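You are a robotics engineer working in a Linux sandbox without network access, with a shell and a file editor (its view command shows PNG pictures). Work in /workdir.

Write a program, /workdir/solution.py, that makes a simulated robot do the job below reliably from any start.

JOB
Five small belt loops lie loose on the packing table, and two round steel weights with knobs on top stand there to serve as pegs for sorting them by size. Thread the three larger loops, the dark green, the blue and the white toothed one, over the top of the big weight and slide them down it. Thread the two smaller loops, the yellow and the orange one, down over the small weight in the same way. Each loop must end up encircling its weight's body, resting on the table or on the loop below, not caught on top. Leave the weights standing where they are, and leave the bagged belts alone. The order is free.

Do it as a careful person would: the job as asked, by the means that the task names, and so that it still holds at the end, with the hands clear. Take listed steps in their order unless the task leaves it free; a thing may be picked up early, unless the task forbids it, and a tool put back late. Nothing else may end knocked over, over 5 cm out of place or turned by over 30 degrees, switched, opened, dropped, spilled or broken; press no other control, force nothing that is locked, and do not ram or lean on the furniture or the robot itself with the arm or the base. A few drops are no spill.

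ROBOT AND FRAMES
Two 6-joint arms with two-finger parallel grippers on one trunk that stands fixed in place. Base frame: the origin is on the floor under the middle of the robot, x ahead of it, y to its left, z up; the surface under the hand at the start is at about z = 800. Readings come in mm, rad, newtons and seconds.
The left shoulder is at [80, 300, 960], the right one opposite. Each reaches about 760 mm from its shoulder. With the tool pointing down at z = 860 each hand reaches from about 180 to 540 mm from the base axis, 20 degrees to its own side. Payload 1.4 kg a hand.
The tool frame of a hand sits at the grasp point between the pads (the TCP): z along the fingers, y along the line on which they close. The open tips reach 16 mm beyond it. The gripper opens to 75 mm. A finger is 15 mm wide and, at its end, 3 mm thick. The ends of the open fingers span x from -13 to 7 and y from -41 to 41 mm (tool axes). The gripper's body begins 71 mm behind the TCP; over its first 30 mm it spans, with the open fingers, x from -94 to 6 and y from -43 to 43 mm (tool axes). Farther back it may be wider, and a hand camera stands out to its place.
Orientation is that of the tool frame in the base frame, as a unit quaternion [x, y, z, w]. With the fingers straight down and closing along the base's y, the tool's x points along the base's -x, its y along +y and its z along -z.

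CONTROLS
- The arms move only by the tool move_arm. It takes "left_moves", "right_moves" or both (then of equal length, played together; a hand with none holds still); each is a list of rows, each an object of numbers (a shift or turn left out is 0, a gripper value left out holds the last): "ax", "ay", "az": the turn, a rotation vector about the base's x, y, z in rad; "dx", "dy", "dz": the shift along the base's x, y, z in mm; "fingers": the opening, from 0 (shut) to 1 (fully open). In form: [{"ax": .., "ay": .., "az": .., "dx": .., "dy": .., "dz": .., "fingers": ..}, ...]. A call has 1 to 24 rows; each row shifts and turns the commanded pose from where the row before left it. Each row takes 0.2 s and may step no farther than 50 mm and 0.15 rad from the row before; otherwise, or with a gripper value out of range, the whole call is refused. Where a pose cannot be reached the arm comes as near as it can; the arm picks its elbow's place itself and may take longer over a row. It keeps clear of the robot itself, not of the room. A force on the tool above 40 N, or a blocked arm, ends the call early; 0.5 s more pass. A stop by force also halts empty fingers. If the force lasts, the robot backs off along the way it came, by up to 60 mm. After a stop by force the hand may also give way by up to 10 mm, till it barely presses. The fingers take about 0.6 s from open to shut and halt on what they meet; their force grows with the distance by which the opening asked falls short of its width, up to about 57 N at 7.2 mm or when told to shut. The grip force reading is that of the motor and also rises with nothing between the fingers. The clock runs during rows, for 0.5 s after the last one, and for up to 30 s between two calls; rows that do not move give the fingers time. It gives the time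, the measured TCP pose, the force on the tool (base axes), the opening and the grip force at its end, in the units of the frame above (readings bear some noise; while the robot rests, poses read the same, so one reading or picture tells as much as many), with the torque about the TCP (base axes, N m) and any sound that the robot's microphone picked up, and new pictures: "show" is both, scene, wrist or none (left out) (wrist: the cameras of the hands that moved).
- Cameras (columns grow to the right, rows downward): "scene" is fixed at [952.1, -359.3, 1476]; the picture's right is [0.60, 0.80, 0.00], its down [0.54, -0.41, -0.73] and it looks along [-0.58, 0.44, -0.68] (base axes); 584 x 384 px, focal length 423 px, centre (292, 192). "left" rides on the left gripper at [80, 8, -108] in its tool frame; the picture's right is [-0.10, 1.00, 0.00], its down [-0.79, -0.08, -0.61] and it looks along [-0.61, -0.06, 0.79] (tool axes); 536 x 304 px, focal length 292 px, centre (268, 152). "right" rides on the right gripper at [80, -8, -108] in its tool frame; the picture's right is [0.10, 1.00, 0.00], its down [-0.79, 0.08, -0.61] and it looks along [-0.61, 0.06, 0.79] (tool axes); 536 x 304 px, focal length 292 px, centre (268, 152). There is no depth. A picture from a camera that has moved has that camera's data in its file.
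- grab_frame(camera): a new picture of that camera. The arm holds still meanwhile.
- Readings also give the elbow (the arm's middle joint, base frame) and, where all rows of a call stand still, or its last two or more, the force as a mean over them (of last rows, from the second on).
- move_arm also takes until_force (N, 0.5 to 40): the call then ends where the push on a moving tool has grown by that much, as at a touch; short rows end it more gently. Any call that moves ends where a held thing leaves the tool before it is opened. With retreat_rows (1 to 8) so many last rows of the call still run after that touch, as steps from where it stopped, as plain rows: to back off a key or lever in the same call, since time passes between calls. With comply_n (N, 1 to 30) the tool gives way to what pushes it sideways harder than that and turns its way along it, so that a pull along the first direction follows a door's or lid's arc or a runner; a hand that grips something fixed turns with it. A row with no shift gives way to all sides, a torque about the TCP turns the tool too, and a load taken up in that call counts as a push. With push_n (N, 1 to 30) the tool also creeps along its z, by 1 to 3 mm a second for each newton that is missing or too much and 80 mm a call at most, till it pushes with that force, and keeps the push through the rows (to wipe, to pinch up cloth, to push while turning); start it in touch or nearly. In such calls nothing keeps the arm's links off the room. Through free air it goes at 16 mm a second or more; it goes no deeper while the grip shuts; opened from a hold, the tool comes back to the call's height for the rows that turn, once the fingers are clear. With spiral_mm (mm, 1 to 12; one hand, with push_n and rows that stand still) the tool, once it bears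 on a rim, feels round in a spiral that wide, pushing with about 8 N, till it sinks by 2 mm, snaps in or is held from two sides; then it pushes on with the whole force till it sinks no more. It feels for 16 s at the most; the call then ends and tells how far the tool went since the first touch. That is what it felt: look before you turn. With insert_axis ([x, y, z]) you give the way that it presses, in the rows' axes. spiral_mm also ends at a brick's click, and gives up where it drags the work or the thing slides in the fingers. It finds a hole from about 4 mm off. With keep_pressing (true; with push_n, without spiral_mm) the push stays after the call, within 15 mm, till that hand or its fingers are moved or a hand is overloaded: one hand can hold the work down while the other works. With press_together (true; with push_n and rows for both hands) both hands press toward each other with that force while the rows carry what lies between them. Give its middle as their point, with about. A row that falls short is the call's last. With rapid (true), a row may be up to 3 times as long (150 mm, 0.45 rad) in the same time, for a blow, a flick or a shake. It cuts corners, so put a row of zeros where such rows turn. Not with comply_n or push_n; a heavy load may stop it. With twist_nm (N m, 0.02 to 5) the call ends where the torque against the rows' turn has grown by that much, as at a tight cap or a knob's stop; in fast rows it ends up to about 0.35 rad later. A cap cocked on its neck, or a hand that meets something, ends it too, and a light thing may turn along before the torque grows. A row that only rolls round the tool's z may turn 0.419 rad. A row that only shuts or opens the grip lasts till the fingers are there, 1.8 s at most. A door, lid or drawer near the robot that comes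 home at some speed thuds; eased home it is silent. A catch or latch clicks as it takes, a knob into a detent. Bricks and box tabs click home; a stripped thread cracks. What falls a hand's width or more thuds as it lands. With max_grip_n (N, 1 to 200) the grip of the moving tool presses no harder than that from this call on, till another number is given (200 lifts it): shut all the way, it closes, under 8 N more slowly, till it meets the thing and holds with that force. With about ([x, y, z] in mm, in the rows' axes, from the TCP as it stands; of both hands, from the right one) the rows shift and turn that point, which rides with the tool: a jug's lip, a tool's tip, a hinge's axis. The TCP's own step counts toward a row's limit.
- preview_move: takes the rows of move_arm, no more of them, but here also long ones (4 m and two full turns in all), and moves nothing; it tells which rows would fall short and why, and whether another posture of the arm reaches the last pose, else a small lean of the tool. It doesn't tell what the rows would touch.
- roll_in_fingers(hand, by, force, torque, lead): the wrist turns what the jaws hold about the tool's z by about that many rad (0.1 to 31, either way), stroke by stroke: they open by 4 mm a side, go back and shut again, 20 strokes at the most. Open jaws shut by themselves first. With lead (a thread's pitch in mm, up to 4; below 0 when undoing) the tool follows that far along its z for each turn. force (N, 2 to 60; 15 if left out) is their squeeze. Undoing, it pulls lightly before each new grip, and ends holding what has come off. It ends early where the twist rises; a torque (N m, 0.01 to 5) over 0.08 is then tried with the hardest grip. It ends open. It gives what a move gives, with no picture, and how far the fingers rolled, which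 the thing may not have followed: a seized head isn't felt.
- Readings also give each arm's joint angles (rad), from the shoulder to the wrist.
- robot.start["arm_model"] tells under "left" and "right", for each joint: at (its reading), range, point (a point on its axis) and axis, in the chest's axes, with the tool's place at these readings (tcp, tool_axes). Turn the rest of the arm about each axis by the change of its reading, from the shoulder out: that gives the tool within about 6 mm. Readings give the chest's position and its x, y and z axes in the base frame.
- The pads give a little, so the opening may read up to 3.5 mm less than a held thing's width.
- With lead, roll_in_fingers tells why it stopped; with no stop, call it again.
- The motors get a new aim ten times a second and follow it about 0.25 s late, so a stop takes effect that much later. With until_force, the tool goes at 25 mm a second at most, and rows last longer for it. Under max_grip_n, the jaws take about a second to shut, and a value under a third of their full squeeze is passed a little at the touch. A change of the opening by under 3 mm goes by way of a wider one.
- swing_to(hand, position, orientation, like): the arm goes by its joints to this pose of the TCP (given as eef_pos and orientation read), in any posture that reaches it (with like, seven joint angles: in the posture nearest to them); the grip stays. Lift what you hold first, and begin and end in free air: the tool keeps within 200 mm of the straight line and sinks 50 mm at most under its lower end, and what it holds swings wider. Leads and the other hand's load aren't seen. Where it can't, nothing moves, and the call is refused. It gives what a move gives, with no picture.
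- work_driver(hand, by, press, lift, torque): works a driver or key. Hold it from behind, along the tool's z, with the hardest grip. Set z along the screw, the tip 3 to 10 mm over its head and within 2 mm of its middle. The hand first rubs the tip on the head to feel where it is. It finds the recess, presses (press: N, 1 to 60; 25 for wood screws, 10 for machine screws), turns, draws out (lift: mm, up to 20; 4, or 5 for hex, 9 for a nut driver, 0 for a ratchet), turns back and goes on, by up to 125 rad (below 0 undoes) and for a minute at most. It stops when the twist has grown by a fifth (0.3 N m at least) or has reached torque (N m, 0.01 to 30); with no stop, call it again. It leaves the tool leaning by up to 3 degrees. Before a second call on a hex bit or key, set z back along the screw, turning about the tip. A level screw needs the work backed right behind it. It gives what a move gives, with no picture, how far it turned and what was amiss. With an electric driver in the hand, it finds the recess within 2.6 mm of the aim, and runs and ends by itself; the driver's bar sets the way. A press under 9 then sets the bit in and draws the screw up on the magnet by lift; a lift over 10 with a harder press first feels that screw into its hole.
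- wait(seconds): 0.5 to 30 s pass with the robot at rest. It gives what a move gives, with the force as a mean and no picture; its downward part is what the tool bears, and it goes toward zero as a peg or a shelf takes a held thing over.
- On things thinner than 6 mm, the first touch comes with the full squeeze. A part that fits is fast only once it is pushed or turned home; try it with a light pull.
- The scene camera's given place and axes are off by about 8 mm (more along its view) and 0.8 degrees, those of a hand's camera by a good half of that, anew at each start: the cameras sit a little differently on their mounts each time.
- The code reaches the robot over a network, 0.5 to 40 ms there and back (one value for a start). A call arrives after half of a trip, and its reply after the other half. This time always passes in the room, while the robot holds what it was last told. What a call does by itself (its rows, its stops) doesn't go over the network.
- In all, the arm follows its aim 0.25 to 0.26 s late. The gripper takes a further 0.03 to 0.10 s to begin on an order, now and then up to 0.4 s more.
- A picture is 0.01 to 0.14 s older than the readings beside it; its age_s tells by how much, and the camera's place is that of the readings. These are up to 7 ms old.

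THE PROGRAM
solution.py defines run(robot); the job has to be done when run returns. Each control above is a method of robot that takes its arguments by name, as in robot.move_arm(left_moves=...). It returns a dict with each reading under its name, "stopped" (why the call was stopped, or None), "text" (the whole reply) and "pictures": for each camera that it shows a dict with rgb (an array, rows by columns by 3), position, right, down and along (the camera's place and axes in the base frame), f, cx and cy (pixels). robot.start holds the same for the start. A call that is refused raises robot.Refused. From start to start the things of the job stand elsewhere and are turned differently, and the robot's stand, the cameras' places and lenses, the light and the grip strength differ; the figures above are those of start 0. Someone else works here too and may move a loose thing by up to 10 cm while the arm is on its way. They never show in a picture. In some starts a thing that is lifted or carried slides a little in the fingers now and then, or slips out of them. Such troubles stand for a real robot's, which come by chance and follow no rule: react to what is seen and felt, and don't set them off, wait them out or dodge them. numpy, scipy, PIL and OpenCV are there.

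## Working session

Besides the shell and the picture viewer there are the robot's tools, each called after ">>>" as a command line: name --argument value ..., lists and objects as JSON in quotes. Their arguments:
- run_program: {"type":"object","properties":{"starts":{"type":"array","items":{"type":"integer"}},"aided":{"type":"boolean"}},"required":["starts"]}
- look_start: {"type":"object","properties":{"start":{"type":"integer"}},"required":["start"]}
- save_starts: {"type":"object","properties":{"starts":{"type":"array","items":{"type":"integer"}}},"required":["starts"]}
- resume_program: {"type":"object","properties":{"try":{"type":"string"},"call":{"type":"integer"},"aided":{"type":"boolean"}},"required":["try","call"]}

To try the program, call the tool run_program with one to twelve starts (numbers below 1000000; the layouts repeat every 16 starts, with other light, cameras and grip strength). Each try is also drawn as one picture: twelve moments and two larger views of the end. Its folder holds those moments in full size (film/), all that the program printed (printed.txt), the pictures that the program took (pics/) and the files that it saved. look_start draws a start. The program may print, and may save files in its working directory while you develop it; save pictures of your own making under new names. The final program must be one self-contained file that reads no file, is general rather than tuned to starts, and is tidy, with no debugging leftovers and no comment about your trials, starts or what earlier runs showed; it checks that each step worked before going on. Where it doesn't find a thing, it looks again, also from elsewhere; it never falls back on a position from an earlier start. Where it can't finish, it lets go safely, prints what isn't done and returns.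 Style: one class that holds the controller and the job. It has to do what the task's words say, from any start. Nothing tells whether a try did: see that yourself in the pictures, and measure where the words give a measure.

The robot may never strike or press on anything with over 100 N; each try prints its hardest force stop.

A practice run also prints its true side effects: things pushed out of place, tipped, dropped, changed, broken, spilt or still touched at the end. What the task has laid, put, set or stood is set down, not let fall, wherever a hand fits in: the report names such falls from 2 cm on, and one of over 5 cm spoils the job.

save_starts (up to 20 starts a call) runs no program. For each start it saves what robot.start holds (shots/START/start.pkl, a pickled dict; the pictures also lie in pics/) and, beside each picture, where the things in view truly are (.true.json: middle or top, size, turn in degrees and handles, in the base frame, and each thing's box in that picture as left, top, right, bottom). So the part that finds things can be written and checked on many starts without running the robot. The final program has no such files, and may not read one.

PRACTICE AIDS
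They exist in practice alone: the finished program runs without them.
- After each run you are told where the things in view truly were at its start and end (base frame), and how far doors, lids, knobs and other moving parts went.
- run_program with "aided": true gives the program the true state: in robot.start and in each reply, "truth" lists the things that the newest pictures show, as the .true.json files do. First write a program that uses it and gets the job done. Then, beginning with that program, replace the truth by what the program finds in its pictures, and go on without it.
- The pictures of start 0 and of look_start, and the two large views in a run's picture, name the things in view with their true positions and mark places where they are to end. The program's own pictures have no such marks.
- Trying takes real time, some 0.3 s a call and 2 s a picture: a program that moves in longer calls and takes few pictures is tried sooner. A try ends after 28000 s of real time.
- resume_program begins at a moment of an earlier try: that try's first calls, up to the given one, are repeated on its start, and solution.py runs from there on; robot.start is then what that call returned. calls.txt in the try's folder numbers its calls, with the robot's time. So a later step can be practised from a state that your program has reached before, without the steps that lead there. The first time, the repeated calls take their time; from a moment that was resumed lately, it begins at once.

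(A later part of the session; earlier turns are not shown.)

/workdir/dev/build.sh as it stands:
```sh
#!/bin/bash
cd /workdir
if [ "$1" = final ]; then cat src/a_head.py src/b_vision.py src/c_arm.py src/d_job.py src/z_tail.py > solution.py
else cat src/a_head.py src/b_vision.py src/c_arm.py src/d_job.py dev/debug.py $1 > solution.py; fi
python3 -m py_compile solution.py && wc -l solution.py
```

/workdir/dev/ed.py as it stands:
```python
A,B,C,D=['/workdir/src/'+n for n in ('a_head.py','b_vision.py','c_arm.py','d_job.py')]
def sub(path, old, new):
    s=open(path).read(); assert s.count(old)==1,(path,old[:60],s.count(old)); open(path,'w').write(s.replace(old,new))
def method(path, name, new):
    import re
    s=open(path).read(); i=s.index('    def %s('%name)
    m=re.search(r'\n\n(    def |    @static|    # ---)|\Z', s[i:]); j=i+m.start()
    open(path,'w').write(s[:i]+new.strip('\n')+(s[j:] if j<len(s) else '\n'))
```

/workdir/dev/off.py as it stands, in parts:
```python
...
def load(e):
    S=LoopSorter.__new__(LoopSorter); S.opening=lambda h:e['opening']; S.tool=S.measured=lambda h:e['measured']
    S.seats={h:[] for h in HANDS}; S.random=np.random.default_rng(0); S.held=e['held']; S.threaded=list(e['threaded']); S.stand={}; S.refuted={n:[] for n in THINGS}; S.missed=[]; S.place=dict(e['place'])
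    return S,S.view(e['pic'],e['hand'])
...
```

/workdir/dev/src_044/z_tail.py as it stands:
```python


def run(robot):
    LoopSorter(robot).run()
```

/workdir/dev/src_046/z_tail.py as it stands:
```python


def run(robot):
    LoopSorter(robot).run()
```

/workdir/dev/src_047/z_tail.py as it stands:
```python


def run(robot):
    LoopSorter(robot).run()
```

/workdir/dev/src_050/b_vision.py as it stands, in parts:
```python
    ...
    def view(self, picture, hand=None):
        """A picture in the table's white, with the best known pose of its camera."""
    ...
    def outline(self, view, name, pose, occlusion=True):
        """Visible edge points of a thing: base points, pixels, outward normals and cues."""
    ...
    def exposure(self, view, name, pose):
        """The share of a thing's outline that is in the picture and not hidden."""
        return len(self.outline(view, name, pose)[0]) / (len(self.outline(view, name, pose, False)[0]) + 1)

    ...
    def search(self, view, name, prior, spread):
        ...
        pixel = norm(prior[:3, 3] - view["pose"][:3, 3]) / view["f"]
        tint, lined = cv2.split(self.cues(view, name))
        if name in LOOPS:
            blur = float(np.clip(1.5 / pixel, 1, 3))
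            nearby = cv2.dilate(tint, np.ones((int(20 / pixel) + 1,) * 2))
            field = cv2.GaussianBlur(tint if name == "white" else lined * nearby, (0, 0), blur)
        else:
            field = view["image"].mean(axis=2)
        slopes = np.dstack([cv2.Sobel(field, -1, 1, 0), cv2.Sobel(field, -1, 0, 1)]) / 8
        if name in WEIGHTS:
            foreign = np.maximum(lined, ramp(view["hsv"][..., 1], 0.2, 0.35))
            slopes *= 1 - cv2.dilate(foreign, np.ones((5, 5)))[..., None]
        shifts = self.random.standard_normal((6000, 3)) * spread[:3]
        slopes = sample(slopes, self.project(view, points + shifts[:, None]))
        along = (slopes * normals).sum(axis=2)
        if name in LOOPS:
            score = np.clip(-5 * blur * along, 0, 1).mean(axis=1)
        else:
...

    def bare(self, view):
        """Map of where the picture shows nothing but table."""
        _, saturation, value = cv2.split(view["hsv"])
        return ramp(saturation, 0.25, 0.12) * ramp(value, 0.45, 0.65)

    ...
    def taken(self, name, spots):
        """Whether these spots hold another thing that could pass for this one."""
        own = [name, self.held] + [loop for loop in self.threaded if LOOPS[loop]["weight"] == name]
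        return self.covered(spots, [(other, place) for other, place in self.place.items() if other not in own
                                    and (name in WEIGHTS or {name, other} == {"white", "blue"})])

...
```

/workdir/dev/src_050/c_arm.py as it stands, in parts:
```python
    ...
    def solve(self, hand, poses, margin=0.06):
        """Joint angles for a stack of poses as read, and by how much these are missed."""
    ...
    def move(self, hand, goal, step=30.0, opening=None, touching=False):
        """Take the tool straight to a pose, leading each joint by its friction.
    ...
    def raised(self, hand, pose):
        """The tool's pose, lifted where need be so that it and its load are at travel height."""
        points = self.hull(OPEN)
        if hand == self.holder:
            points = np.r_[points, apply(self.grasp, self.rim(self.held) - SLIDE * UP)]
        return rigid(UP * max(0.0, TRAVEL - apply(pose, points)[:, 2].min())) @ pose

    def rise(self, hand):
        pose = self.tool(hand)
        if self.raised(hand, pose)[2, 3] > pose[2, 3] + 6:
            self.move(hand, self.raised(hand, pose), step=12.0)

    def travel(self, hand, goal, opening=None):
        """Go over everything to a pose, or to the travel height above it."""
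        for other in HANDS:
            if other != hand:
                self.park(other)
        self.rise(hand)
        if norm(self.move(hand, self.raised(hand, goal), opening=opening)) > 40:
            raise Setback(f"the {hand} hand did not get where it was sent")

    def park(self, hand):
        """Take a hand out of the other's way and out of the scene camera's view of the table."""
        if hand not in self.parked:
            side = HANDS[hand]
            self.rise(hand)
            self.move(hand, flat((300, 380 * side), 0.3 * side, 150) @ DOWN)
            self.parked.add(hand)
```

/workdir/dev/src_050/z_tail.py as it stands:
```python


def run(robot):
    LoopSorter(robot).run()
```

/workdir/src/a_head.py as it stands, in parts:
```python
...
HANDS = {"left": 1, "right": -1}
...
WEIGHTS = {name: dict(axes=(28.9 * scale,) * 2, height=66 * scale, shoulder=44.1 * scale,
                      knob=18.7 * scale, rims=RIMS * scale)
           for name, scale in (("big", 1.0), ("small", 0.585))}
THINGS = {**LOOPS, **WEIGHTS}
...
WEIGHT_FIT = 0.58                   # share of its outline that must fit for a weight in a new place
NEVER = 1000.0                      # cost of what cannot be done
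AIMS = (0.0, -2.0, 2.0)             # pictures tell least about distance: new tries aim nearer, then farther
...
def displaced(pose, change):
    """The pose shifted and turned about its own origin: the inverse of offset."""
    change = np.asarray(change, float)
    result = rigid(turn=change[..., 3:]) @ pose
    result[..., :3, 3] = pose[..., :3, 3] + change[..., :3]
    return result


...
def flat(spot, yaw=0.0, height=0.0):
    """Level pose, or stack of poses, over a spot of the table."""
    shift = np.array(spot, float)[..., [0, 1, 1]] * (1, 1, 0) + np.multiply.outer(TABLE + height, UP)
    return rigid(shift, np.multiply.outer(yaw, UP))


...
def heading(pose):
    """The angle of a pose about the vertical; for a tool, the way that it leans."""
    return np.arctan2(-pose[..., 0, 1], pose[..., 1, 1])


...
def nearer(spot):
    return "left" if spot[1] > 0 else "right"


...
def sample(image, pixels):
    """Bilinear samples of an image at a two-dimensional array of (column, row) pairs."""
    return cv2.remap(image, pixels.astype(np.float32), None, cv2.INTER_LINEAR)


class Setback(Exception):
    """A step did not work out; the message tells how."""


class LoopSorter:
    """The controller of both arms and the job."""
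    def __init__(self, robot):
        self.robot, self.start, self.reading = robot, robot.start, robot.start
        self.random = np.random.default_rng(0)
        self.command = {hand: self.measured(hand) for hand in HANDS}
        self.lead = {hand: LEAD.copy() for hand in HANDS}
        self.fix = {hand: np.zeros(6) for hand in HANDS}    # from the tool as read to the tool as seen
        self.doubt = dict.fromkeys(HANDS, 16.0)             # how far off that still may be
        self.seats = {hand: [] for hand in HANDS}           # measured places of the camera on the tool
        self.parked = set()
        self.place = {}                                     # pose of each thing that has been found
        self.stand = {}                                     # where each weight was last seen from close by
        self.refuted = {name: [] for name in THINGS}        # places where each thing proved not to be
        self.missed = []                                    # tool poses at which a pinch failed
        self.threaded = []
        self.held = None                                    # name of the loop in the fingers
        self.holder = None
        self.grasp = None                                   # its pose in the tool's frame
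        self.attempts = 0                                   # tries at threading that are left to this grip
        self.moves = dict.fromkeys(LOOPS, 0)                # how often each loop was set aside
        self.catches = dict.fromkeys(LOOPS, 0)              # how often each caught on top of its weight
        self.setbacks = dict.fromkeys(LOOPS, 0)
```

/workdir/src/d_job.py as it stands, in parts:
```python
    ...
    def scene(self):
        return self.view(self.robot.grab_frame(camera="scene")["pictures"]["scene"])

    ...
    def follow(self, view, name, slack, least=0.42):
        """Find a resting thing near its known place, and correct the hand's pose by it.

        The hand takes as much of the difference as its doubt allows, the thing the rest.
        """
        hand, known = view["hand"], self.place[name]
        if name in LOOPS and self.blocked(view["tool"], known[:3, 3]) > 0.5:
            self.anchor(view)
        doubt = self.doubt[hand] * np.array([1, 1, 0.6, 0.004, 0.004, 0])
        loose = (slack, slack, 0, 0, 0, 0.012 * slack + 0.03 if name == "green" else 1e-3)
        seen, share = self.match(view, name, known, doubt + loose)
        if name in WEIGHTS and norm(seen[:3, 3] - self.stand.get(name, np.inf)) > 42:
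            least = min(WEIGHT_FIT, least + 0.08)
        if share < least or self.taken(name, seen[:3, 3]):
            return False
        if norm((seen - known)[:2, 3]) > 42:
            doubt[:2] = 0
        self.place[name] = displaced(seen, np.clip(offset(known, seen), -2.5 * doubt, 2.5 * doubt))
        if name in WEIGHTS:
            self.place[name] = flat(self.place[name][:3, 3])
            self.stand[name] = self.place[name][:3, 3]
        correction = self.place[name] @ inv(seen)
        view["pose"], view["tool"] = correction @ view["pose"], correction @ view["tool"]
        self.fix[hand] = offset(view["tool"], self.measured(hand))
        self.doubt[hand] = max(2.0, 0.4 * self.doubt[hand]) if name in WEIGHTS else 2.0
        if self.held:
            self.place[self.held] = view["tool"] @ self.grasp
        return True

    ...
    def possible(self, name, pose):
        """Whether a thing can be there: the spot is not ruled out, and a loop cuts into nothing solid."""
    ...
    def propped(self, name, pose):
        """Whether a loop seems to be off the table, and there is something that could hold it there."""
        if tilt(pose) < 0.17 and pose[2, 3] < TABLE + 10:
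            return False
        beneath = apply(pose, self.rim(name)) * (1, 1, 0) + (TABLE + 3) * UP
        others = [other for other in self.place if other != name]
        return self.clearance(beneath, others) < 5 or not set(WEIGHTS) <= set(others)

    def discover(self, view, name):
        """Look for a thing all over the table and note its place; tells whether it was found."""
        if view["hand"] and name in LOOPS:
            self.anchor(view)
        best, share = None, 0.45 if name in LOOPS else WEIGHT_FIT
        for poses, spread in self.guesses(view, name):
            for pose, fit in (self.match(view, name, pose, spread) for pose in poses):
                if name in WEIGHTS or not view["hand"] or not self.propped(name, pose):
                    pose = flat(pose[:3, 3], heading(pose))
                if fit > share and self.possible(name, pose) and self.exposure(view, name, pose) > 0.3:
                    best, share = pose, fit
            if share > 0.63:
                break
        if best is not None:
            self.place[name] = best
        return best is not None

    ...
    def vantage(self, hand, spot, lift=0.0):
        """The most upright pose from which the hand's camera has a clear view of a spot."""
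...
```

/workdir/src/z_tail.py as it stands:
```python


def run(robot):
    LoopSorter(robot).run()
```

```bash
cd /workdir && rm -rf dev/src_055 && cp -r src dev/src_055 && python3 - <<'E'
exec(open('dev/ed.py').read())
sub(A,'''NEVER = 1000.0 ''','''SURE_FIT = 0.63                     # share beyond which nothing else passes for the thing
NEVER = 1000.0 ''')
sub(A,'''# where each weight was last seen from close by''','''# where each weight was last seen for sure''')
sub(A,'''class Setback(Exception):''','''def gradient(image):
    return np.dstack([cv2.Sobel(image, -1, 1, 0), cv2.Sobel(image, -1, 0, 1)]) / 8


class Setback(Exception):''')
sub(B,'''        slopes = np.dstack([cv2.Sobel(field, -1, 1, 0), cv2.Sobel(field, -1, 0, 1)]) / 8
''','''        slopes = gradient(field)
''')
sub(B,'''    def bare(self, view):''','''    def cluttered(self, view, name, pose):
        """Whether the edges on an outline cross it about as much as they follow it, as in print."""
        _, pixels, normals, _ = self.outline(view, name, pose)
        slopes = sample(gradient(view["image"].mean(axis=2)), pixels[None])[0]
        along, whole = (slopes * normals).sum(axis=1) ** 2, (slopes ** 2).sum(axis=1)
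        return np.mean((2 * along - whole) / (whole + 0.004 ** 2)) < 0.3

    def bare(self, view):''')
sub(C,'''        for other in HANDS:
            if other != hand:
                self.park(other)
        self.rise(hand)
        if norm(self.move(hand, self.raised(hand, goal), opening=opening)) > 40:
''','''        goal = self.raised(hand, goal)
        if self.solve(hand, displaced(goal, -self.fix[hand])[None])[1][0] > 35:
            raise Setback(f"the {hand} hand cannot reach that far")
        for other in HANDS:
            if other != hand:
                self.park(other)
        self.rise(hand)
        if norm(self.move(hand, goal, opening=opening)) > 40:
''')
sub(D,'''        if name in WEIGHTS and norm(seen[:3, 3] - self.stand.get(name, np.inf)) > 42:
            least = min(WEIGHT_FIT, least + 0.08)
        if share < least or self.taken(name, seen[:3, 3]):
            return False
''','''        if share < least or self.taken(name, seen[:3, 3]):
            return False
        if name in WEIGHTS and norm(seen[:3, 3] - self.stand.get(name, np.inf)) > 42:
            if share < min(WEIGHT_FIT, least + 0.08) or self.cluttered(view, name, seen):
                return False
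''')
sub(D,'''                if name in WEIGHTS or not view["hand"] or not self.propped(name, pose):
                    pose = flat(pose[:3, 3], heading(pose))
                if fit > share and self.possible(name, pose) and self.exposure(view, name, pose) > 0.3:
                    best, share = pose, fit
            if share > 0.63:
                break
        if best is not None:
            self.place[name] = best
''','''                if fit <= share or name in WEIGHTS and self.cluttered(view, name, pose):
                    continue
                if name in WEIGHTS or not view["hand"] or not self.propped(name, pose):
                    pose = flat(pose[:3, 3], heading(pose))
                if self.possible(name, pose) and self.exposure(view, name, pose) > 0.3:
                    best, share = pose, fit
            if share > SURE_FIT:
                break
        if best is not None:
            self.place[name] = best
        if name in WEIGHTS and share > SURE_FIT:
            self.stand[name] = best[:3, 3]
''')
E
awk 'length>110' src/*.py; cat dev/t_false.py; ls shots | wc -l; ls shots | tr '\n' ' '
```

```text
exec(open('dev/t_aug.py').read().split("LEV=")[0])
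def job(f):
    R=[]; rng=np.random.default_rng(2)
    for e in pickle.load(open(f,'rb')):
        if not e['matches'] or (e['hand'] and rng.random()>float(sys.argv[1])) or (not e['hand'] and e['n']>3): continue
        m=e['matches'][0]
        for lev in (0,300):
            S,v=load(aug(e,lev)); at(S,v,m); P=dict(e['place']) if e['hand'] else {k:flat(t['centre']) for k,t in e['truth'].items()}
            if not set(WEIGHTS)<=set(P): continue
            rng=np.random.default_rng(e['n'])
            for name in WEIGHTS:
                spots=[(k,p[:3,3]) for k,p in P.items() if k!=name and k!=e['held'] and k not in e['threaded']]
                S.place={}; S.stand={}
                spots+=[('cand',c) for c in S.candidates(v,name)]
                spots+=[('bare',P[name][:3,3]+90*np.array([np.cos(a),np.sin(a),0])) for a in rng.uniform(0,7,1)]
                for k,c in spots:
                    if norm((c-P[name][:3,3])[:2])<70: continue
                    S.place={o:p for o,p in P.items() if o==e['held']}
                    if S.exposure(v,name,flat(c))<0.3 or (e['hand'] and norm(c-v['pose'][:3,3])>430): continue
                    p,s=S.match(v,name,flat(c),(14,14,8 if e['hand'] else 4,.04 if e['hand'] else .01,.04 if e['hand'] else .01,1e-3))
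                    dist={o:norm((p-q)[:2,3]) for o,q in P.items() if o!=e['held']}; o=min(dist,key=dist.get)
                    on=o if dist[o]<THINGS[o]['axes'][0]+10 else 'junk'
                    if on!=name: R.append(dict(f=f[5:-10],n=e['n'],name=name,on=on,lev=lev,s=s,hand=bool(e['hand']),at=p[:2,3]))
    return R
if __name__=='__main__':
    fs=sorted(sum((glob.glob('runs/%s_*/views.pkl'%r) for r in sys.argv[2:]),[]))
    R=sum(Pool(2).map(job,fs),[]); pickle.dump(R,open('/tmp/false.pkl','wb'))
    for hand in (True,False):
      for name in WEIGHTS:
        for lev in (0,300):
            print('hand' if hand else 'scene',name,lev,end=': ')
            for on in list(THINGS)+['junk']:
                r=[x['s'] for x in R if x['name']==name and x['on']==on and x['lev']==lev and x['hand']==hand]
                if r: print(on,len(r),'%.0f/%.0f'%tuple(100*np.percentile(r,[50,100])),end=' | ')
            print()
56
0 1 10 11 12 13 14 15 2 200 201 202 203 204 205 206 207 208 209 210 211 212 213 214 215 216 217 218 219 3 4 400 401 402 403 404 405 406 407 408 409 410 411 412 413 414 415 416 417 418 419 5 6 7 8 9 
```

```bash
cd /workdir && cat > dev/t_ref.py <<'E'
import sys,pickle,glob,json
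from multiprocessing import Pool
exec(''.join(open('src/%s.py'%n).read() for n in ('a_head','b_vision','c_arm','d_job')))
cv2.setNumThreads(1)
NAMES={'90 mm flat belt':'blue','90 mm timing belt':'white','green belt':'green','60 mm flat belt':'yellow','54 mm flat belt':'orange'}
def tkey(t):
    if t['name']=='check weight': return 'big' if t['size'][0]>50 else 'small'
    return NAMES.get(t['name'])
class R: pass
def work(n):
    r=R(); r.start=pickle.load(open('shots/%s/start.pkl'%n,'rb')); S=LoopSorter(r); out=[]
    T=json.load(open(glob.glob('shots/%s/pics/*scene.true.json'%n)[0])); T=T if isinstance(T,list) else T['things']
    T={tkey(t):np.array(t['centre']) for t in T if tkey(t)}
    v=S.view(r.start['pictures']['scene'])
    for k in THINGS:
        S.discover(v,k)
        if k in T and (k not in S.place or norm((S.place[k][:3,3]-T[k])[:2])>28): out.append('MISS %s %s'%(k,S.place.get(k,np.eye(4))[:2,3].round()))
    if len(S.stand)<2: out.append('unsure %s'%(set(WEIGHTS)-set(S.stand)))
    for k in list(S.place):
        p=S.place.pop(k); S.refuted[k]=[p]
        if S.discover(v,k): out.append('false %s %s'%(k,S.place[k][:2,3].round()))
        S.place[k]=p; S.refuted[k]=[]
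    spots=[(np.array([x,y]),90) for y in (100,-100,300,-300) for x in (450,640)]+[(T[k][:2]+d,l) for k in T for d,l in (((0,0),0),((95,0),40))]
    for s,l in spots:
        h=nearer(s); m=S.solve(h,S.raised(h,S.vantage(h,s,l))[None])[1][0]
        if m>8: out.append('reach %s %.0f'%(s,m))
    return n,out
if __name__=='__main__':
    with Pool(2) as p:
        for n,o in p.imap(work,sys.argv[1:]):
            if o: print(n,o,flush=True)
E
time OMP_NUM_THREADS=1 timeout 550 python3 dev/t_ref.py $(ls shots)
```

```text
10 ['MISS blue [ 484. -169.]', 'MISS white [472. -44.]', 'MISS orange [395. 256.]', 'MISS yellow [464.  71.]', 'MISS green [ 654. -129.]', 'MISS big [565. -64.]', 'MISS small [571. 207.]']
11 ['MISS orange [0. 0.]']
12 ['MISS blue [ 495. -180.]', 'MISS white [423. -34.]', 'MISS orange [513. 229.]', 'MISS yellow [448.  79.]', 'MISS green [ 637. -147.]', 'MISS big [568.  32.]', 'MISS small [572. 141.]']
13 ['MISS white [406. -12.]', 'MISS orange [361. 254.]', 'MISS yellow [463. 158.]', 'MISS big [533.  44.]', 'MISS small [551. 190.]']
203 ['MISS blue [ 362. -183.]', 'MISS white [321. -65.]', 'MISS orange [366. 309.]', 'MISS yellow [311. 121.]', 'MISS green [ 593. -119.]', 'MISS big [449.  42.]', 'MISS small [446. 226.]']
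214 ['MISS blue [ 447. -223.]', 'false orange [463.  18.]']
216 ['MISS orange [0. 0.]']
real	9m10.017s
user	0m0.419s
sys	0m0.074s
```

```bash
cd /workdir && pkill -f t_ref.py; dev/build.sh
```

```text
1243 solution.py
```

>>> run_program --starts '[175,228,145,229,317,227]' --aided true

```text
start 175: the program ran to its end; ended at 379 s after 249 calls; force stops 0; side effects: none; picture: runs/056_start175/film.png
truly, at the start (base frame, mm): 60 mm flat belt middle [388.0, 111.0, 806.0], turned -130.0 degrees; check weight middle [490.0, 223.0, 819.0], turned 2.0 degrees; 54 mm flat belt middle [415.0, 240.0, 804.0], turned 99.0 degrees; 90 mm timing belt middle [444.0, 7.0, 808.0], turned -166.0 degrees; check weight middle [574.0, 38.0, 833.0], turned 135.0 degrees; 90 mm flat belt middle [439.0, -139.0, 808.0], turned 169.0 degrees; green belt middle [702.0, -144.0, 806.0], turned 62.0 degrees; packing list middle [790.0, 330.0, 800.0], its own corners [[736.0, 213.0, 800.0], [918.0, 318.0, 801.0], [844.0, 447.0, 800.0], [662.0, 342.0, 800.0]], 100% lying open; bag of belts middle [751.0, -512.0, 890.0], turned 93.0 degrees
truly, at the end (base frame, mm): 60 mm flat belt middle [490.0, 221.0, 814.0], turned -132.0 degrees; check weight middle [491.0, 227.0, 819.0], turned 1.0 degrees; 54 mm flat belt middle [491.0, 224.0, 804.0], turned 96.0 degrees; 90 mm timing belt middle [567.0, 36.0, 824.0], turned -161.0 degrees; check weight middle [574.0, 38.0, 833.0], turned 135.0 degrees; 90 mm flat belt middle [576.0, 45.0, 808.0], turned -164.0 degrees; green belt middle [574.0, 41.0, 850.0], turned 109.0 degrees
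Setback: the green loop caught on the big weight.
Setback: the green loop caught on the big weight.
Setback: the green loop caught on the big weight.
Setback: the green loop caught on the big weight.
Setback: the green loop caught on the big weight.
Done: the blue loop lies round the body of the big weight.
Done: the white loop lies round the body of the big weight.
Done: the orange loop lies round the body of the small weight.
Done: the yellow loop lies round the body of the small weight.
Not done in full: the green loop lies round the neck of the big weight, on its shoulder. Its hole is narrower than the body.

start 228: the program ran to its end; ended at 251 s after 162 calls; force stops 0; side effects: none; picture: runs/056_start228/film.png
truly, at the start (base frame, mm): 60 mm flat belt middle [391.0, 122.0, 806.0], turned -33.0 degrees; check weight middle [575.0, 204.0, 819.0], turned -29.0 degrees; 54 mm flat belt middle [449.0, 365.0, 804.0], turned -152.0 degrees; 90 mm timing belt middle [422.0, 14.0, 808.0], turned -71.0 degrees; check weight middle [553.0, 99.0, 833.0], turned 131.0 degrees; 90 mm flat belt middle [418.0, -128.0, 808.0], turned -91.0 degrees; green belt middle [624.0, -116.0, 806.0], turned -7.0 degrees; packing list middle [790.0, 330.0, 800.0], its own corners [[736.0, 213.0, 800.0], [918.0, 318.0, 801.0], [844.0, 447.0, 800.0], [662.0, 342.0, 800.0]], 100% lying open; bag of belts middle [751.0, -512.0, 890.0], turned 93.0 degrees
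truly, at the end (base frame, mm): 60 mm flat belt middle [575.0, 207.0, 814.0], turned -16.0 degrees; check weight middle [575.0, 201.0, 819.0], turned -29.0 degrees; 54 mm flat belt middle [576.0, 205.0, 804.0], turned 178.0 degrees; 90 mm timing belt middle [553.0, 106.0, 824.0], turned -58.0 degrees; check weight middle [553.0, 99.0, 833.0], turned 131.0 degrees; 90 mm flat belt middle [552.0, 106.0, 808.0], turned -69.0 degrees; green belt middle [552.0, 101.0, 850.0], turned -2.0 degrees
Done: the blue loop lies round the body of the big weight.
Done: the white loop lies round the body of the big weight.
Done: the orange loop lies round the body of the small weight.
Done: the yellow loop lies round the body of the small weight.
Not done in full: the green loop lies round the neck of the big weight, on its shoulder. Its hole is narrower than the body.

start 145: the program ran to its end; ended at 285 s after 181 calls; force stops 0; side effects: none; picture: runs/056_start145/film.png
truly, at the start (base frame, mm): 60 mm flat belt middle [421.0, 39.0, 806.0], turned -113.0 degrees; check weight middle [570.0, 154.0, 819.0], turned 45.0 degrees; 54 mm flat belt middle [417.0, 187.0, 804.0], turned -151.0 degrees; 90 mm timing belt middle [481.0, -84.0, 808.0], turned 81.0 degrees; check weight middle [575.0, 0.0, 833.0], turned -15.0 degrees; 90 mm flat belt middle [454.0, -203.0, 808.0], turned 110.0 degrees; green belt middle [699.0, -123.0, 806.0], turned 17.0 degrees; packing list middle [790.0, 280.0, 800.0], its own corners [[736.0, 163.0, 800.0], [918.0, 268.0, 801.0], [844.0, 397.0, 800.0], [662.0, 292.0, 800.0]], 100% lying open
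truly, at the end (base frame, mm): 60 mm flat belt middle [568.0, 149.0, 814.0], turned -101.0 degrees; check weight middle [571.0, 154.0, 819.0], turned 47.0 degrees; 54 mm flat belt middle [570.0, 150.0, 804.0], turned -150.0 degrees; 90 mm timing belt middle [577.0, -7.0, 824.0], turned 81.0 degrees; check weight middle [576.0, 0.0, 833.0], turned -15.0 degrees; 90 mm flat belt middle [571.0, -1.0, 808.0], turned 132.0 degrees; green belt middle [575.0, -2.0, 850.0], turned -40.0 degrees
Setback: the green loop is not under the hand.
Done: the blue loop lies round the body of the big weight.
Done: the white loop lies round the body of the big weight.
Done: the orange loop lies round the body of the small weight.
Done: the yellow loop lies round the body of the small weight.
Not done in full: the green loop lies round the neck of the big weight, on its shoulder. Its hole is narrower than the body.

start 229: the program ran to its end; ended at 260 s after 168 calls; force stops 0; side effects: none; picture: runs/056_start229/film.png
truly, at the start (base frame, mm): 60 mm flat belt middle [463.0, 91.0, 806.0], turned 177.0 degrees; check weight middle [564.0, 226.0, 819.0], turned -21.0 degrees; 54 mm flat belt middle [498.0, 348.0, 804.0], turned -107.0 degrees; 90 mm timing belt middle [446.0, -28.0, 808.0], turned 41.0 degrees; check weight middle [567.0, 16.0, 833.0], turned -90.0 degrees; 90 mm flat belt middle [470.0, -159.0, 808.0], turned 30.0 degrees; green belt middle [630.0, -181.0, 806.0], turned -83.0 degrees
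truly, at the end (base frame, mm): 60 mm flat belt middle [563.0, 233.0, 814.0], turned -159.0 degrees; check weight middle [564.0, 226.0, 819.0], turned -21.0 degrees; 54 mm flat belt middle [564.0, 223.0, 804.0], turned -141.0 degrees; 90 mm timing belt middle [562.0, 14.0, 824.0], turned 47.0 degrees; check weight middle [568.0, 15.0, 833.0], turned -89.0 degrees; 90 mm flat belt middle [568.0, 10.0, 808.0], turned 29.0 degrees; green belt middle [569.0, 18.0, 850.0], turned -78.0 degrees
Setback: the blue loop is not under the hand.
Done: the blue loop lies round the body of the big weight.
Done: the white loop lies round the body of the big weight.
Done: the orange loop lies round the body of the small weight.
Done: the yellow loop lies round the body of the small weight.
Not done in full: the green loop lies round the neck of the big weight, on its shoulder. Its hole is narrower than the body.

start 317: the program ran to its end; ended at 260 s after 157 calls; force stops 0; side effects: none; picture: runs/056_start317/film.png
truly, at the start (base frame, mm): 60 mm flat belt middle [486.0, 117.0, 806.0], turned 104.0 degrees; check weight middle [572.0, 146.0, 819.0], turned 63.0 degrees; 54 mm flat belt middle [391.0, 205.0, 804.0], turned 33.0 degrees; 90 mm timing belt middle [431.0, -48.0, 808.0], turned 160.0 degrees; check weight middle [549.0, 15.0, 833.0], turned -64.0 degrees; 90 mm flat belt middle [450.0, -160.0, 808.0], turned 90.0 degrees; green belt middle [624.0, -162.0, 806.0], turned 27.0 degrees; packing list middle [790.0, 330.0, 800.0], its own corners [[736.0, 213.0, 800.0], [918.0, 318.0, 801.0], [844.0, 447.0, 800.0], [662.0, 342.0, 800.0]], 100% lying open; bag of belts middle [751.0, -512.0, 890.0], turned 93.0 degrees
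truly, at the end (base frame, mm): 60 mm flat belt middle [573.0, 148.0, 814.0], turned 123.0 degrees; check weight middle [572.0, 142.0, 819.0], turned 62.0 degrees; 54 mm flat belt middle [571.0, 145.0, 804.0], turned 48.0 degrees; 90 mm timing belt middle [551.0, 9.0, 824.0], turned 153.0 degrees; check weight middle [549.0, 15.0, 833.0], turned -64.0 degrees; 90 mm flat belt middle [552.0, 8.0, 808.0], turned 93.0 degrees; green belt middle [549.0, 15.0, 850.0], turned 73.0 degrees
Done: the blue loop lies round the body of the big weight.
Done: the white loop lies round the body of the big weight.
Done: the orange loop lies round the body of the small weight.
Done: the yellow loop lies round the body of the small weight.
Not done in full: the green loop lies round the neck of the big weight, on its shoulder. Its hole is narrower than the body.

start 227: the program ran to its end; ended at 232 s after 150 calls; force stops 0; side effects: none; picture: runs/056_start227/film.png
truly, at the start (base frame, mm): 60 mm flat belt middle [376.0, 67.0, 806.0], turned 85.0 degrees; check weight middle [487.0, 179.0, 819.0], turned -52.0 degrees; 54 mm flat belt middle [354.0, 241.0, 804.0], turned -20.0 degrees; 90 mm timing belt middle [408.0, -72.0, 808.0], turned -27.0 degrees; check weight middle [544.0, -75.0, 833.0], turned 95.0 degrees; 90 mm flat belt middle [432.0, -201.0, 808.0], turned -35.0 degrees; green belt middle [594.0, -248.0, 806.0], turned -85.0 degrees; packing list middle [740.0, 280.0, 800.0], its own corners [[686.0, 163.0, 800.0], [868.0, 268.0, 801.0], [794.0, 397.0, 800.0], [612.0, 292.0, 800.0]], 100% lying open; bag of belts middle [701.0, -562.0, 890.0], turned 93.0 degrees
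truly, at the end (base frame, mm): 60 mm flat belt middle [488.0, 188.0, 813.0], turned 100.0 degrees; check weight middle [488.0, 182.0, 819.0], turned -51.0 degrees; 54 mm flat belt middle [486.0, 179.0, 804.0], turned -19.0 degrees; 90 mm timing belt middle [543.0, -80.0, 824.0], turned -52.0 degrees; check weight middle [544.0, -75.0, 833.0], turned 95.0 degrees; 90 mm flat belt middle [545.0, -82.0, 808.0], turned -42.0 degrees; green belt middle [544.0, -78.0, 850.0], turned -52.0 degrees
Done: the blue loop lies round the body of the big weight.
Done: the white loop lies round the body of the big weight.
Done: the orange loop lies round the body of the small weight.
Done: the yellow loop lies round the body of the small weight.
Not done in full: the green loop lies round the neck of the big weight, on its shoulder. Its hole is narrower than the body.
```

```bash
cd /workdir && rm -rf dev/src_056 && cp -r src dev/src_056; f=runs/056_start175/trace.txt; n=$(grep -n "CHOOSE green" $f | head -1 | cut -d: -f1); sed -n "$n,\$p" $f | grep -v "match v" | grep "CHOOSE\|DESCENT\|SETBACK\|rel seen\|T$\| 87[0-9]\.[0-9]\]\| 87[0-9]\. \]\|grip" | cut -c1-175; python3 dev/gb.py 055 056 | sed -n '/^green/,/BYLEAN/p' | tr -s ' ' | tail -32
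```

```text
128 203.1 CHOOSE green None right lean 47 nu 30 excess 27
132 210.4 move r [ 681.3 -168.5  809. ] lean 47 hd 1 miss [-1.8 -1.1 -8. ] rot 0.7 F [-8.0, -2.5, 2.5] op 30.4 T
133 211.4 move r [ 681.3 -168.5  821.8] lean 47 hd 1 miss [-0.8 -0.2  2.4] rot 0.2 F [10.2, 1.7, -1.3] op 30.4 T
136 214.5 grip 0.0 -> 2.0
140 221.9    rel seen [-131.1   62.3   63.2] true [-132.   61.   63.] tilt 0.7 0 fix [-2.4 13.7 -1.4] [ 2.1  0.3 -0. ]
140 221.9 DESCENT green (array([-0.5, -2.5, 74. ]), 3.0) (array([-0.5, -2.5, 52.1]), 3.0) (array([-0.5, -2.5, 44.1]), 3.0)
143 226.3    rel seen [-3.9 -5.7 51. ] true [-2. -4. 51.] tilt 0.5 1 fix [-4.9 11.3  1.6] [ 2.4 -0.  -0. ]
145 228.6    rel seen [-0.7 -3.9 45.7] true [ 1. -2. 45.] tilt 0.2 1 fix [-4.5 10.2  1.2] [ 2.5 -0.1 -0. ]
147 231.7 move r [573.2  11.5 870.3] lean 47 hd 29 miss [ -4.2  -3.6 -13.6] rot 1.8 F [2.0, 1.3, 6.0] op 1.4 
148 233.3 move r [573.2  11.5 864.3] lean 47 hd 29 miss [ -5.5  -4.4 -18.6] rot 2.6 F [-6.6, -2.8, 6.2] op 1.4 T
148 233.3 SETBACK the green loop caught on the big weight
151 237.4    rel seen [-132.4   62.1   64.9] true [-133.   61.   65.] tilt 0.3 1 fix [-3.  13.6 -1.6] [ 2.1  0.2 -0. ]
151 237.4 DESCENT green (array([-0.5, -2.5, 74. ]), 3.0) (array([-0.5, -2.5, 52.1]), 3.0) (array([-0.5, -2.5, 44.1]), 3.0)
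154 241.6    rel seen [-3.2 -5.5 50.6] true [-2. -4. 50.] tilt 0.2 1 fix [-4.2  9.9  1.6] [ 2.4 -0.1 -0. ]
158 246.7 move r [571.1  10.7 870.4] lean 47 hd 29 miss [ -5.1  -2.3 -14. ] rot 1.5 F [-0.4, -0.3, 4.5] op 1.3 
159 248.2 move r [571.1  10.7 864.4] lean 47 hd 29 miss [ -6.   -3.7 -18.9] rot 2.6 F [-0.8, -1.6, 6.3] op 1.4 T
159 248.2 SETBACK the green loop caught on the big weight
162 252.4    rel seen [-133.3   62.8   63.7] true [-134.   62.   64.] tilt 0.3 0 fix [-2.7 13.8 -1.5] [ 2.2  0.2 -0. ]
162 252.4 DESCENT green (array([-0.5, -2.5, 74. ]), 3.0) (array([-0.5, -2.5, 52.1]), 3.0) (array([-0.5, -2.5, 44.1]), 3.0)
165 256.6    rel seen [-0.  -7.  49.8] true [ 2. -6. 50.] tilt 0.4 1 fix [-4.2 10.1  1.2] [ 2.5 -0.1 -0. ]
172 263.8    rel seen [ 2.  -3.4 46.8] true [ 4. -2. 46.] tilt 0.2 1 fix [-3.7  9.5  1.2] [ 2.5 -0.2 -0. ]
174 266.8 move r [574.8  12.6 870.4] lean 47 hd 29 miss [ -2.4  -2.1 -13.7] rot 1.5 F [-0.7, -0.8, 3.8] op 1.3 
175 268.4 move r [574.8  12.6 864.4] lean 47 hd 29 miss [ -4.8  -1.8 -19. ] rot 2.0 F [-6.0, -2.8, 5.0] op 1.3 T
175 268.4 SETBACK the green loop caught on the big weight
180 277.2 move r [431.5 122.4 811.3] lean 47 hd 89 miss [ 0.3 -1.9 -6.8] rot 0.4 F [2.6, 1.2, 5.4] op 1.4 T
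181 278.8 grip 6.4 -> 6.7
182 280.1 move r [431.3 124.3 830.2] lean 47 hd 89 miss [-0.9 -0.5  0.6] rot 0.3 F [0.5, -0.9, -2.9] op 6.7 T
183 280.9    TRUTH green [582.0, 40.0, 874.0] -> [400.0, 130.0, 806.0] tilt 0
188 292.7 CHOOSE green None left lean 24 nu 40 excess 10
193 302.6 move l [372.9 169.8 810.5] lean 24 hd 14 miss [ 2.1 -1.2 -9. ] rot 0.4 F [-3.4, 1.0, 11.1] op 30.4 T
194 303.6 move l [372.9 169.8 824. ] lean 24 hd 14 miss [ 1.1 -0.9 -2. ] rot 0.3 F [2.9, -2.9, -2.2] op 30.5 T
195 304.7 grip 0.0 -> 1.4
199 311.5    rel seen [-78.1 -74.4  62.9] true [-81. -71.  64.] tilt 2.3 2 fix [ 1.5 17.9 -6.5] [ 5.2  1.8 -0. ]
199 311.5 DESCENT green (array([ 0.,  0., 74.]), 3.0) (array([ 0. ,  0. , 52.1]), 3.0) (array([ 0. ,  0. , 44.1]), 3.0)
202 316.4    rel seen [-5.4 -2.3 43.5] true [-8.  0. 46.] tilt 0.3 2 fix [-2.5 14.  -8.2] [ 4.3  1.5 -0. ]
206 320.9    rel seen [-0.5  0.1 45.8] true [-3.  2. 48.] tilt 0.4 2 fix [-2.7 13.8 -8.2] [ 4.2  1.5 -0. ]
207 323.2 move l [563.   87.4 876.4] lean 25 hd -14 miss [  0.7  -0.5 -11. ] rot 0.4 F [7.0, -3.8, 4.2] op 1.4 
208 324.5 move l [563.   87.4 870.4] lean 25 hd -14 miss [ -0.2  -0.5 -14.3] rot 0.8 F [0.3, 0.5, 5.9] op 1.4 T
208 324.5 SETBACK the green loop caught on the big weight
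211 328.3    rel seen [-80.2 -70.5  64.1] true [-85. -67.  66.] tilt 0.6 2 fix [ 2.3 18.  -8.5] [ 3.9  1.4 -0. ]
211 328.3 DESCENT green (array([ 0.,  0., 74.]), 3.0) (array([ 0. ,  0. , 52.1]), 3.0) (array([ 0. ,  0. , 44.1]), 3.0)
214 332.5    rel seen [-7.  -2.4 43.8] true [-10.   0.  47.] tilt 0.7 3 fix [-1.8 15.7 -9.2] [ 3.7  1.3 -0. ]
217 336.0    rel seen [-2.2 -2.5 48.6] true [-6.  0. 52.] tilt 0.2 2 fix [-1.7 13.2 -8.7] [ 3.8  1.5 -0. ]
221 341.3 move l [561.1  87.9 876.4] lean 24 hd -14 miss [ 1.  -1.4 -9.4] rot 0.3 F [-6.0, 2.1, 2.9] op 1.4 
222 342.7 move l [561.1  87.9 870.4] lean 24 hd -14 miss [  1.    0.5 -14.6] rot 0.7 F [2.1, -1.0, 7.9] op 1.4 T
222 342.7 SETBACK the green loop caught on the big weight
225 346.4    rel seen [-81.8 -67.4  67.9] true [-86. -64.  70.] tilt 0.2 2 fix [ 2.2 17.7 -8.1] [ 3.8  1.5 -0. ]
225 346.4 DESCENT green (array([ 0.,  0., 74.]), 3.0) (array([ 0. ,  0. , 52.1]), 3.0) (array([ 0. ,  0. , 44.1]), 3.0)
228 350.9    rel seen [-2.7 -3.1 44.4] true [-6. -1. 47.] tilt 0.3 2 fix [-1.9 16.2 -8.9] [ 3.7  1.4 -0. ]
231 354.4    rel seen [ 0.8 -3.1 49.3] true [-3. -1. 52.] tilt 0.2 2 fix [-2.9 13.7 -8.6] [ 3.7  1.6 -0. ]
233 357.8 move l [564.7  86.7 876.3] lean 24 hd -14 miss [  0.8  -0.5 -11. ] rot 0.8 F [5.8, -5.1, 3.2] op 1.4 
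234 359.2 move l [564.7  86.7 870.3] lean 24 hd -14 miss [ 0.8 -1.7  4.1] rot 0.4 F [-7.3, 2.9, -0.4] op 1.4 T
235 359.9    rel seen [ 1.   1.7 16.7] true [-2.  3. 19.] tilt 2.0 2 fix [-2.1 13.8 -7.2] [ 3.9  1.6 -0. ]
236 361.9 move l [565.8  86.4 876.1] lean 26 hd -15 miss [ 1.4 -1.2  5.8] rot 0.9 F [7.1, -2.9, -1.3] op 1.4 
237 362.9 move l [565.8  86.4 876.1] lean 26 hd -15 miss [ 1.  -0.9  1.6] rot 0.3 F [2.4, -0.9, -0.8] op 1.4 
238 363.9 move l [565.8  86.4 876.1] lean 26 hd -15 miss [ 1.2 -1.1  1.5] rot 0.4 F [-2.3, 1.3, -0.7] op 1.4 
239 364.9 move l [565.8  86.4 876.1] lean 26 hd -15 miss [-0.   0.2  1.1] rot 0.4 F [-7.4, 3.4, -2.0] op 1.4 
240 366.1 move l [565.8  86.4 864.1] lean 26 hd -15 miss [ 0.3  0.6 -2.8] rot 0.2 F [7.7, -2.6, 1.9] op 1.4 T
241 366.8    rel seen [ 1.   2.5 17. ] true [ 0.  3. 18.] tilt 0.2 0 fix [-2.2 17.4 -7. ] [ 4.   1.5 -0. ]
242 368.7 grip 6.4 -> 6.8
243 370.1 move l [565.4  89.4 879.2] lean 26 hd -15 miss [-1.8  0.7 -5.8] rot 0.6 F [-2.2, 1.0, -2.7] op 6.8 T
[[ -1.3 -1.6 0.6 -0.4 -1.2 -2.7 -1.8 5.5 0. 23. 1. 175. ]
 [ -0.5 -1.6 0.5 -0.8 -0.1 -0.9 0.3 -11.1 0. 23. 1. 175. ]
 [ -1.2 -1.3 0.5 -0.3 0.1 0. -1.5 -11.7 0. 23. 1. 175. ]
 [ -1.6 -1.8 0.5 -0.5 -1. -1.9 -0.9 -11.7 0. 23. 1. 175. ]
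 [ -1. -0.7 0.5 -0.4 -0.4 -0.4 0.6 -0.4 0. 23. 0. 227. ]
 [ -4.3 1.5 3.4 -0.2 -0.3 -1.3 1.1 -9.4 0. 24. 1. 175. ]
 [ -4.2 1.1 2.7 -0.8 -0.9 -0.9 0.3 -11. 0. 24. 1. 175. ]
 [ -2.9 1.2 2.2 -0.2 0.3 -0.8 0.3 -11. 0. 25. 1. 175. ]
 [ -3.1 -1.2 2.1 0.4 -0.2 0.4 -1. -10.5 0. 30. 0. 317. ]
 [ -1.1 -0.8 0.7 -0. -0.2 -0.8 -0. 1. 0. 31. 0. 145. ]
 [ -0.4 -0.4 0.7 0.2 0.8 -1.4 -0.6 1.8 0. 33. 0. 177. ]
 [ -1.1 -0.6 0.6 0.4 0.8 0.2 0.8 -0.6 0. 35. 0. 154. ]
 [ -0.9 -0.1 0.5 0.4 0.7 -1.1 -0.5 1.4 0. 35. 0. 167. ]
 [ -1.3 0.9 1.2 -0.4 0.1 0.7 1.4 -12. 0. 37. 0. 229. ]
 [ 0.1 -0.1 0.5 -0.4 -0.9 -1. 1.3 1.2 0. 43. 0. 228. ]
 [ 2.1 0.4 -0.2 0.9 0.2 4.4 -0.6 -13.3 0. 44. 0. 505. ]
 [ 2.1 0.1 -0.4 0.5 0.4 -0.2 -0.2 1.7 0. 45. 0. 505. ]
 [ 2.8 -0.3 -0.5 0.7 -0.5 -0. 0.8 0.9 0. 45. 0. 511. ]
 [ 1.7 0.5 0.4 0.1 -0.5 4.8 1.5 -13.1 0. 46. 0. 506. ]
 [ 3. -0. -0.1 0.1 -0.6 4.3 0.3 -14. 0. 46. 0. 511. ]
 [ 1.8 -0. 0.2 -0.3 -1.3 0.8 -0.3 -0.9 0. 46. 0. 506. ]
 [ 2.4 0.8 -0.7 0.3 1.1 5.4 1.1 -13.6 0. 47. 0. 175. ]
 [ 1.8 0.7 -0.6 -0.2 -0.2 5.6 -0.5 -14. 0. 47. 0. 175. ]
 [ 2.4 0.3 -0.8 -0.4 0. 3.1 0.7 -13.7 0. 47. 0. 175. ]
 [ 2.1 0.8 -0.2 0.2 -0.8 4.6 -0.8 -13.6 0. 49. 0. 143. ]
 [ 2.3 0.3 -0.2 0.3 0.1 1. 0.6 -0.6 0. 49. 0. 143. ]]
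BYLEAN
green 20 28 8 [-2.1 -0.4 1.4] [1.4 1.3 1.1] 0
green 28 33 2 [-2.1 -1. 1.4] [1. 0.2 0.7] 0
green 33 38 4 [-1. -0.1 0.8] [0.3 0.6 0.3] 0
green 43 48 10 [ 2. 0.2 -0.2] [0.8 0.4 0.4] 0
green 48 60 2 [ 2.2 0.5 -0.2] [0.1 0.2 0. ] 0
```

```bash
cd /workdir; ls; ls dev; awk 'length>110' src/*.py; cat dev/build.sh; wc -l src/*.py
```

```text
__pycache__
dev
pics
runs
shots
solution.py
src
start0
view
att.py
base.py
build.sh
cal1.py
cal2.py
cal3.py
cal4.py
cling.py
crop.py
debug.py
e1.py
e10.py
e11.py
e12.py
e13.py
e2.py
e3.py
e4.py
e5.py
e6.py
e7.py
e8.py
e9.py
ed.py
fr.py
gb.py
grips.py
hex.py
hex2.py
kin.py
mk.sh
nudge.py
off.py
ovl.py
per.py
sheet.py
show.sh
slide.py
solution_028.py
solution_044.py
solution_047.py
solution_053.py
src_022
src_024
src_028
src_036
src_037
src_042
src_044
src_046
src_047
src_050
src_055
src_056
t_aug.py
t_crop.py
t_d.py
t_dir.py
t_dir2.py
t_expo.py
t_expo2.py
t_false.py
t_fr.py
t_fr2.py
t_g.py
t_hand.py
t_held.py
t_ik.py
t_lead.py
t_lean.py
t_one.py
t_plan.py
t_re.py
t_ref.py
t_sc2.py
t_sc3.py
t_sc4.py
t_scene.py
t_share.py
t_steel.py
t_tilt.py
t_tip.py
t_w.py
t_w2.py
t_wb.py
touch.py
touch2.py
tr.sh
vis0.py
vw.py
x1.py
x2.py
x3.py
x4.py
x5.py
x6.py
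x7.py
#!/bin/bash
cd /workdir
if [ "$1" = final ]; then cat src/a_head.py src/b_vision.py src/c_arm.py src/d_job.py src/z_tail.py > solution.py
else cat src/a_head.py src/b_vision.py src/c_arm.py src/d_job.py dev/debug.py $1 > solution.py; fi
python3 -m py_compile solution.py && wc -l solution.py
  156 src/a_head.py
  320 src/b_vision.py
  140 src/c_arm.py
  557 src/d_job.py
    4 src/z_tail.py
 1177 total
```

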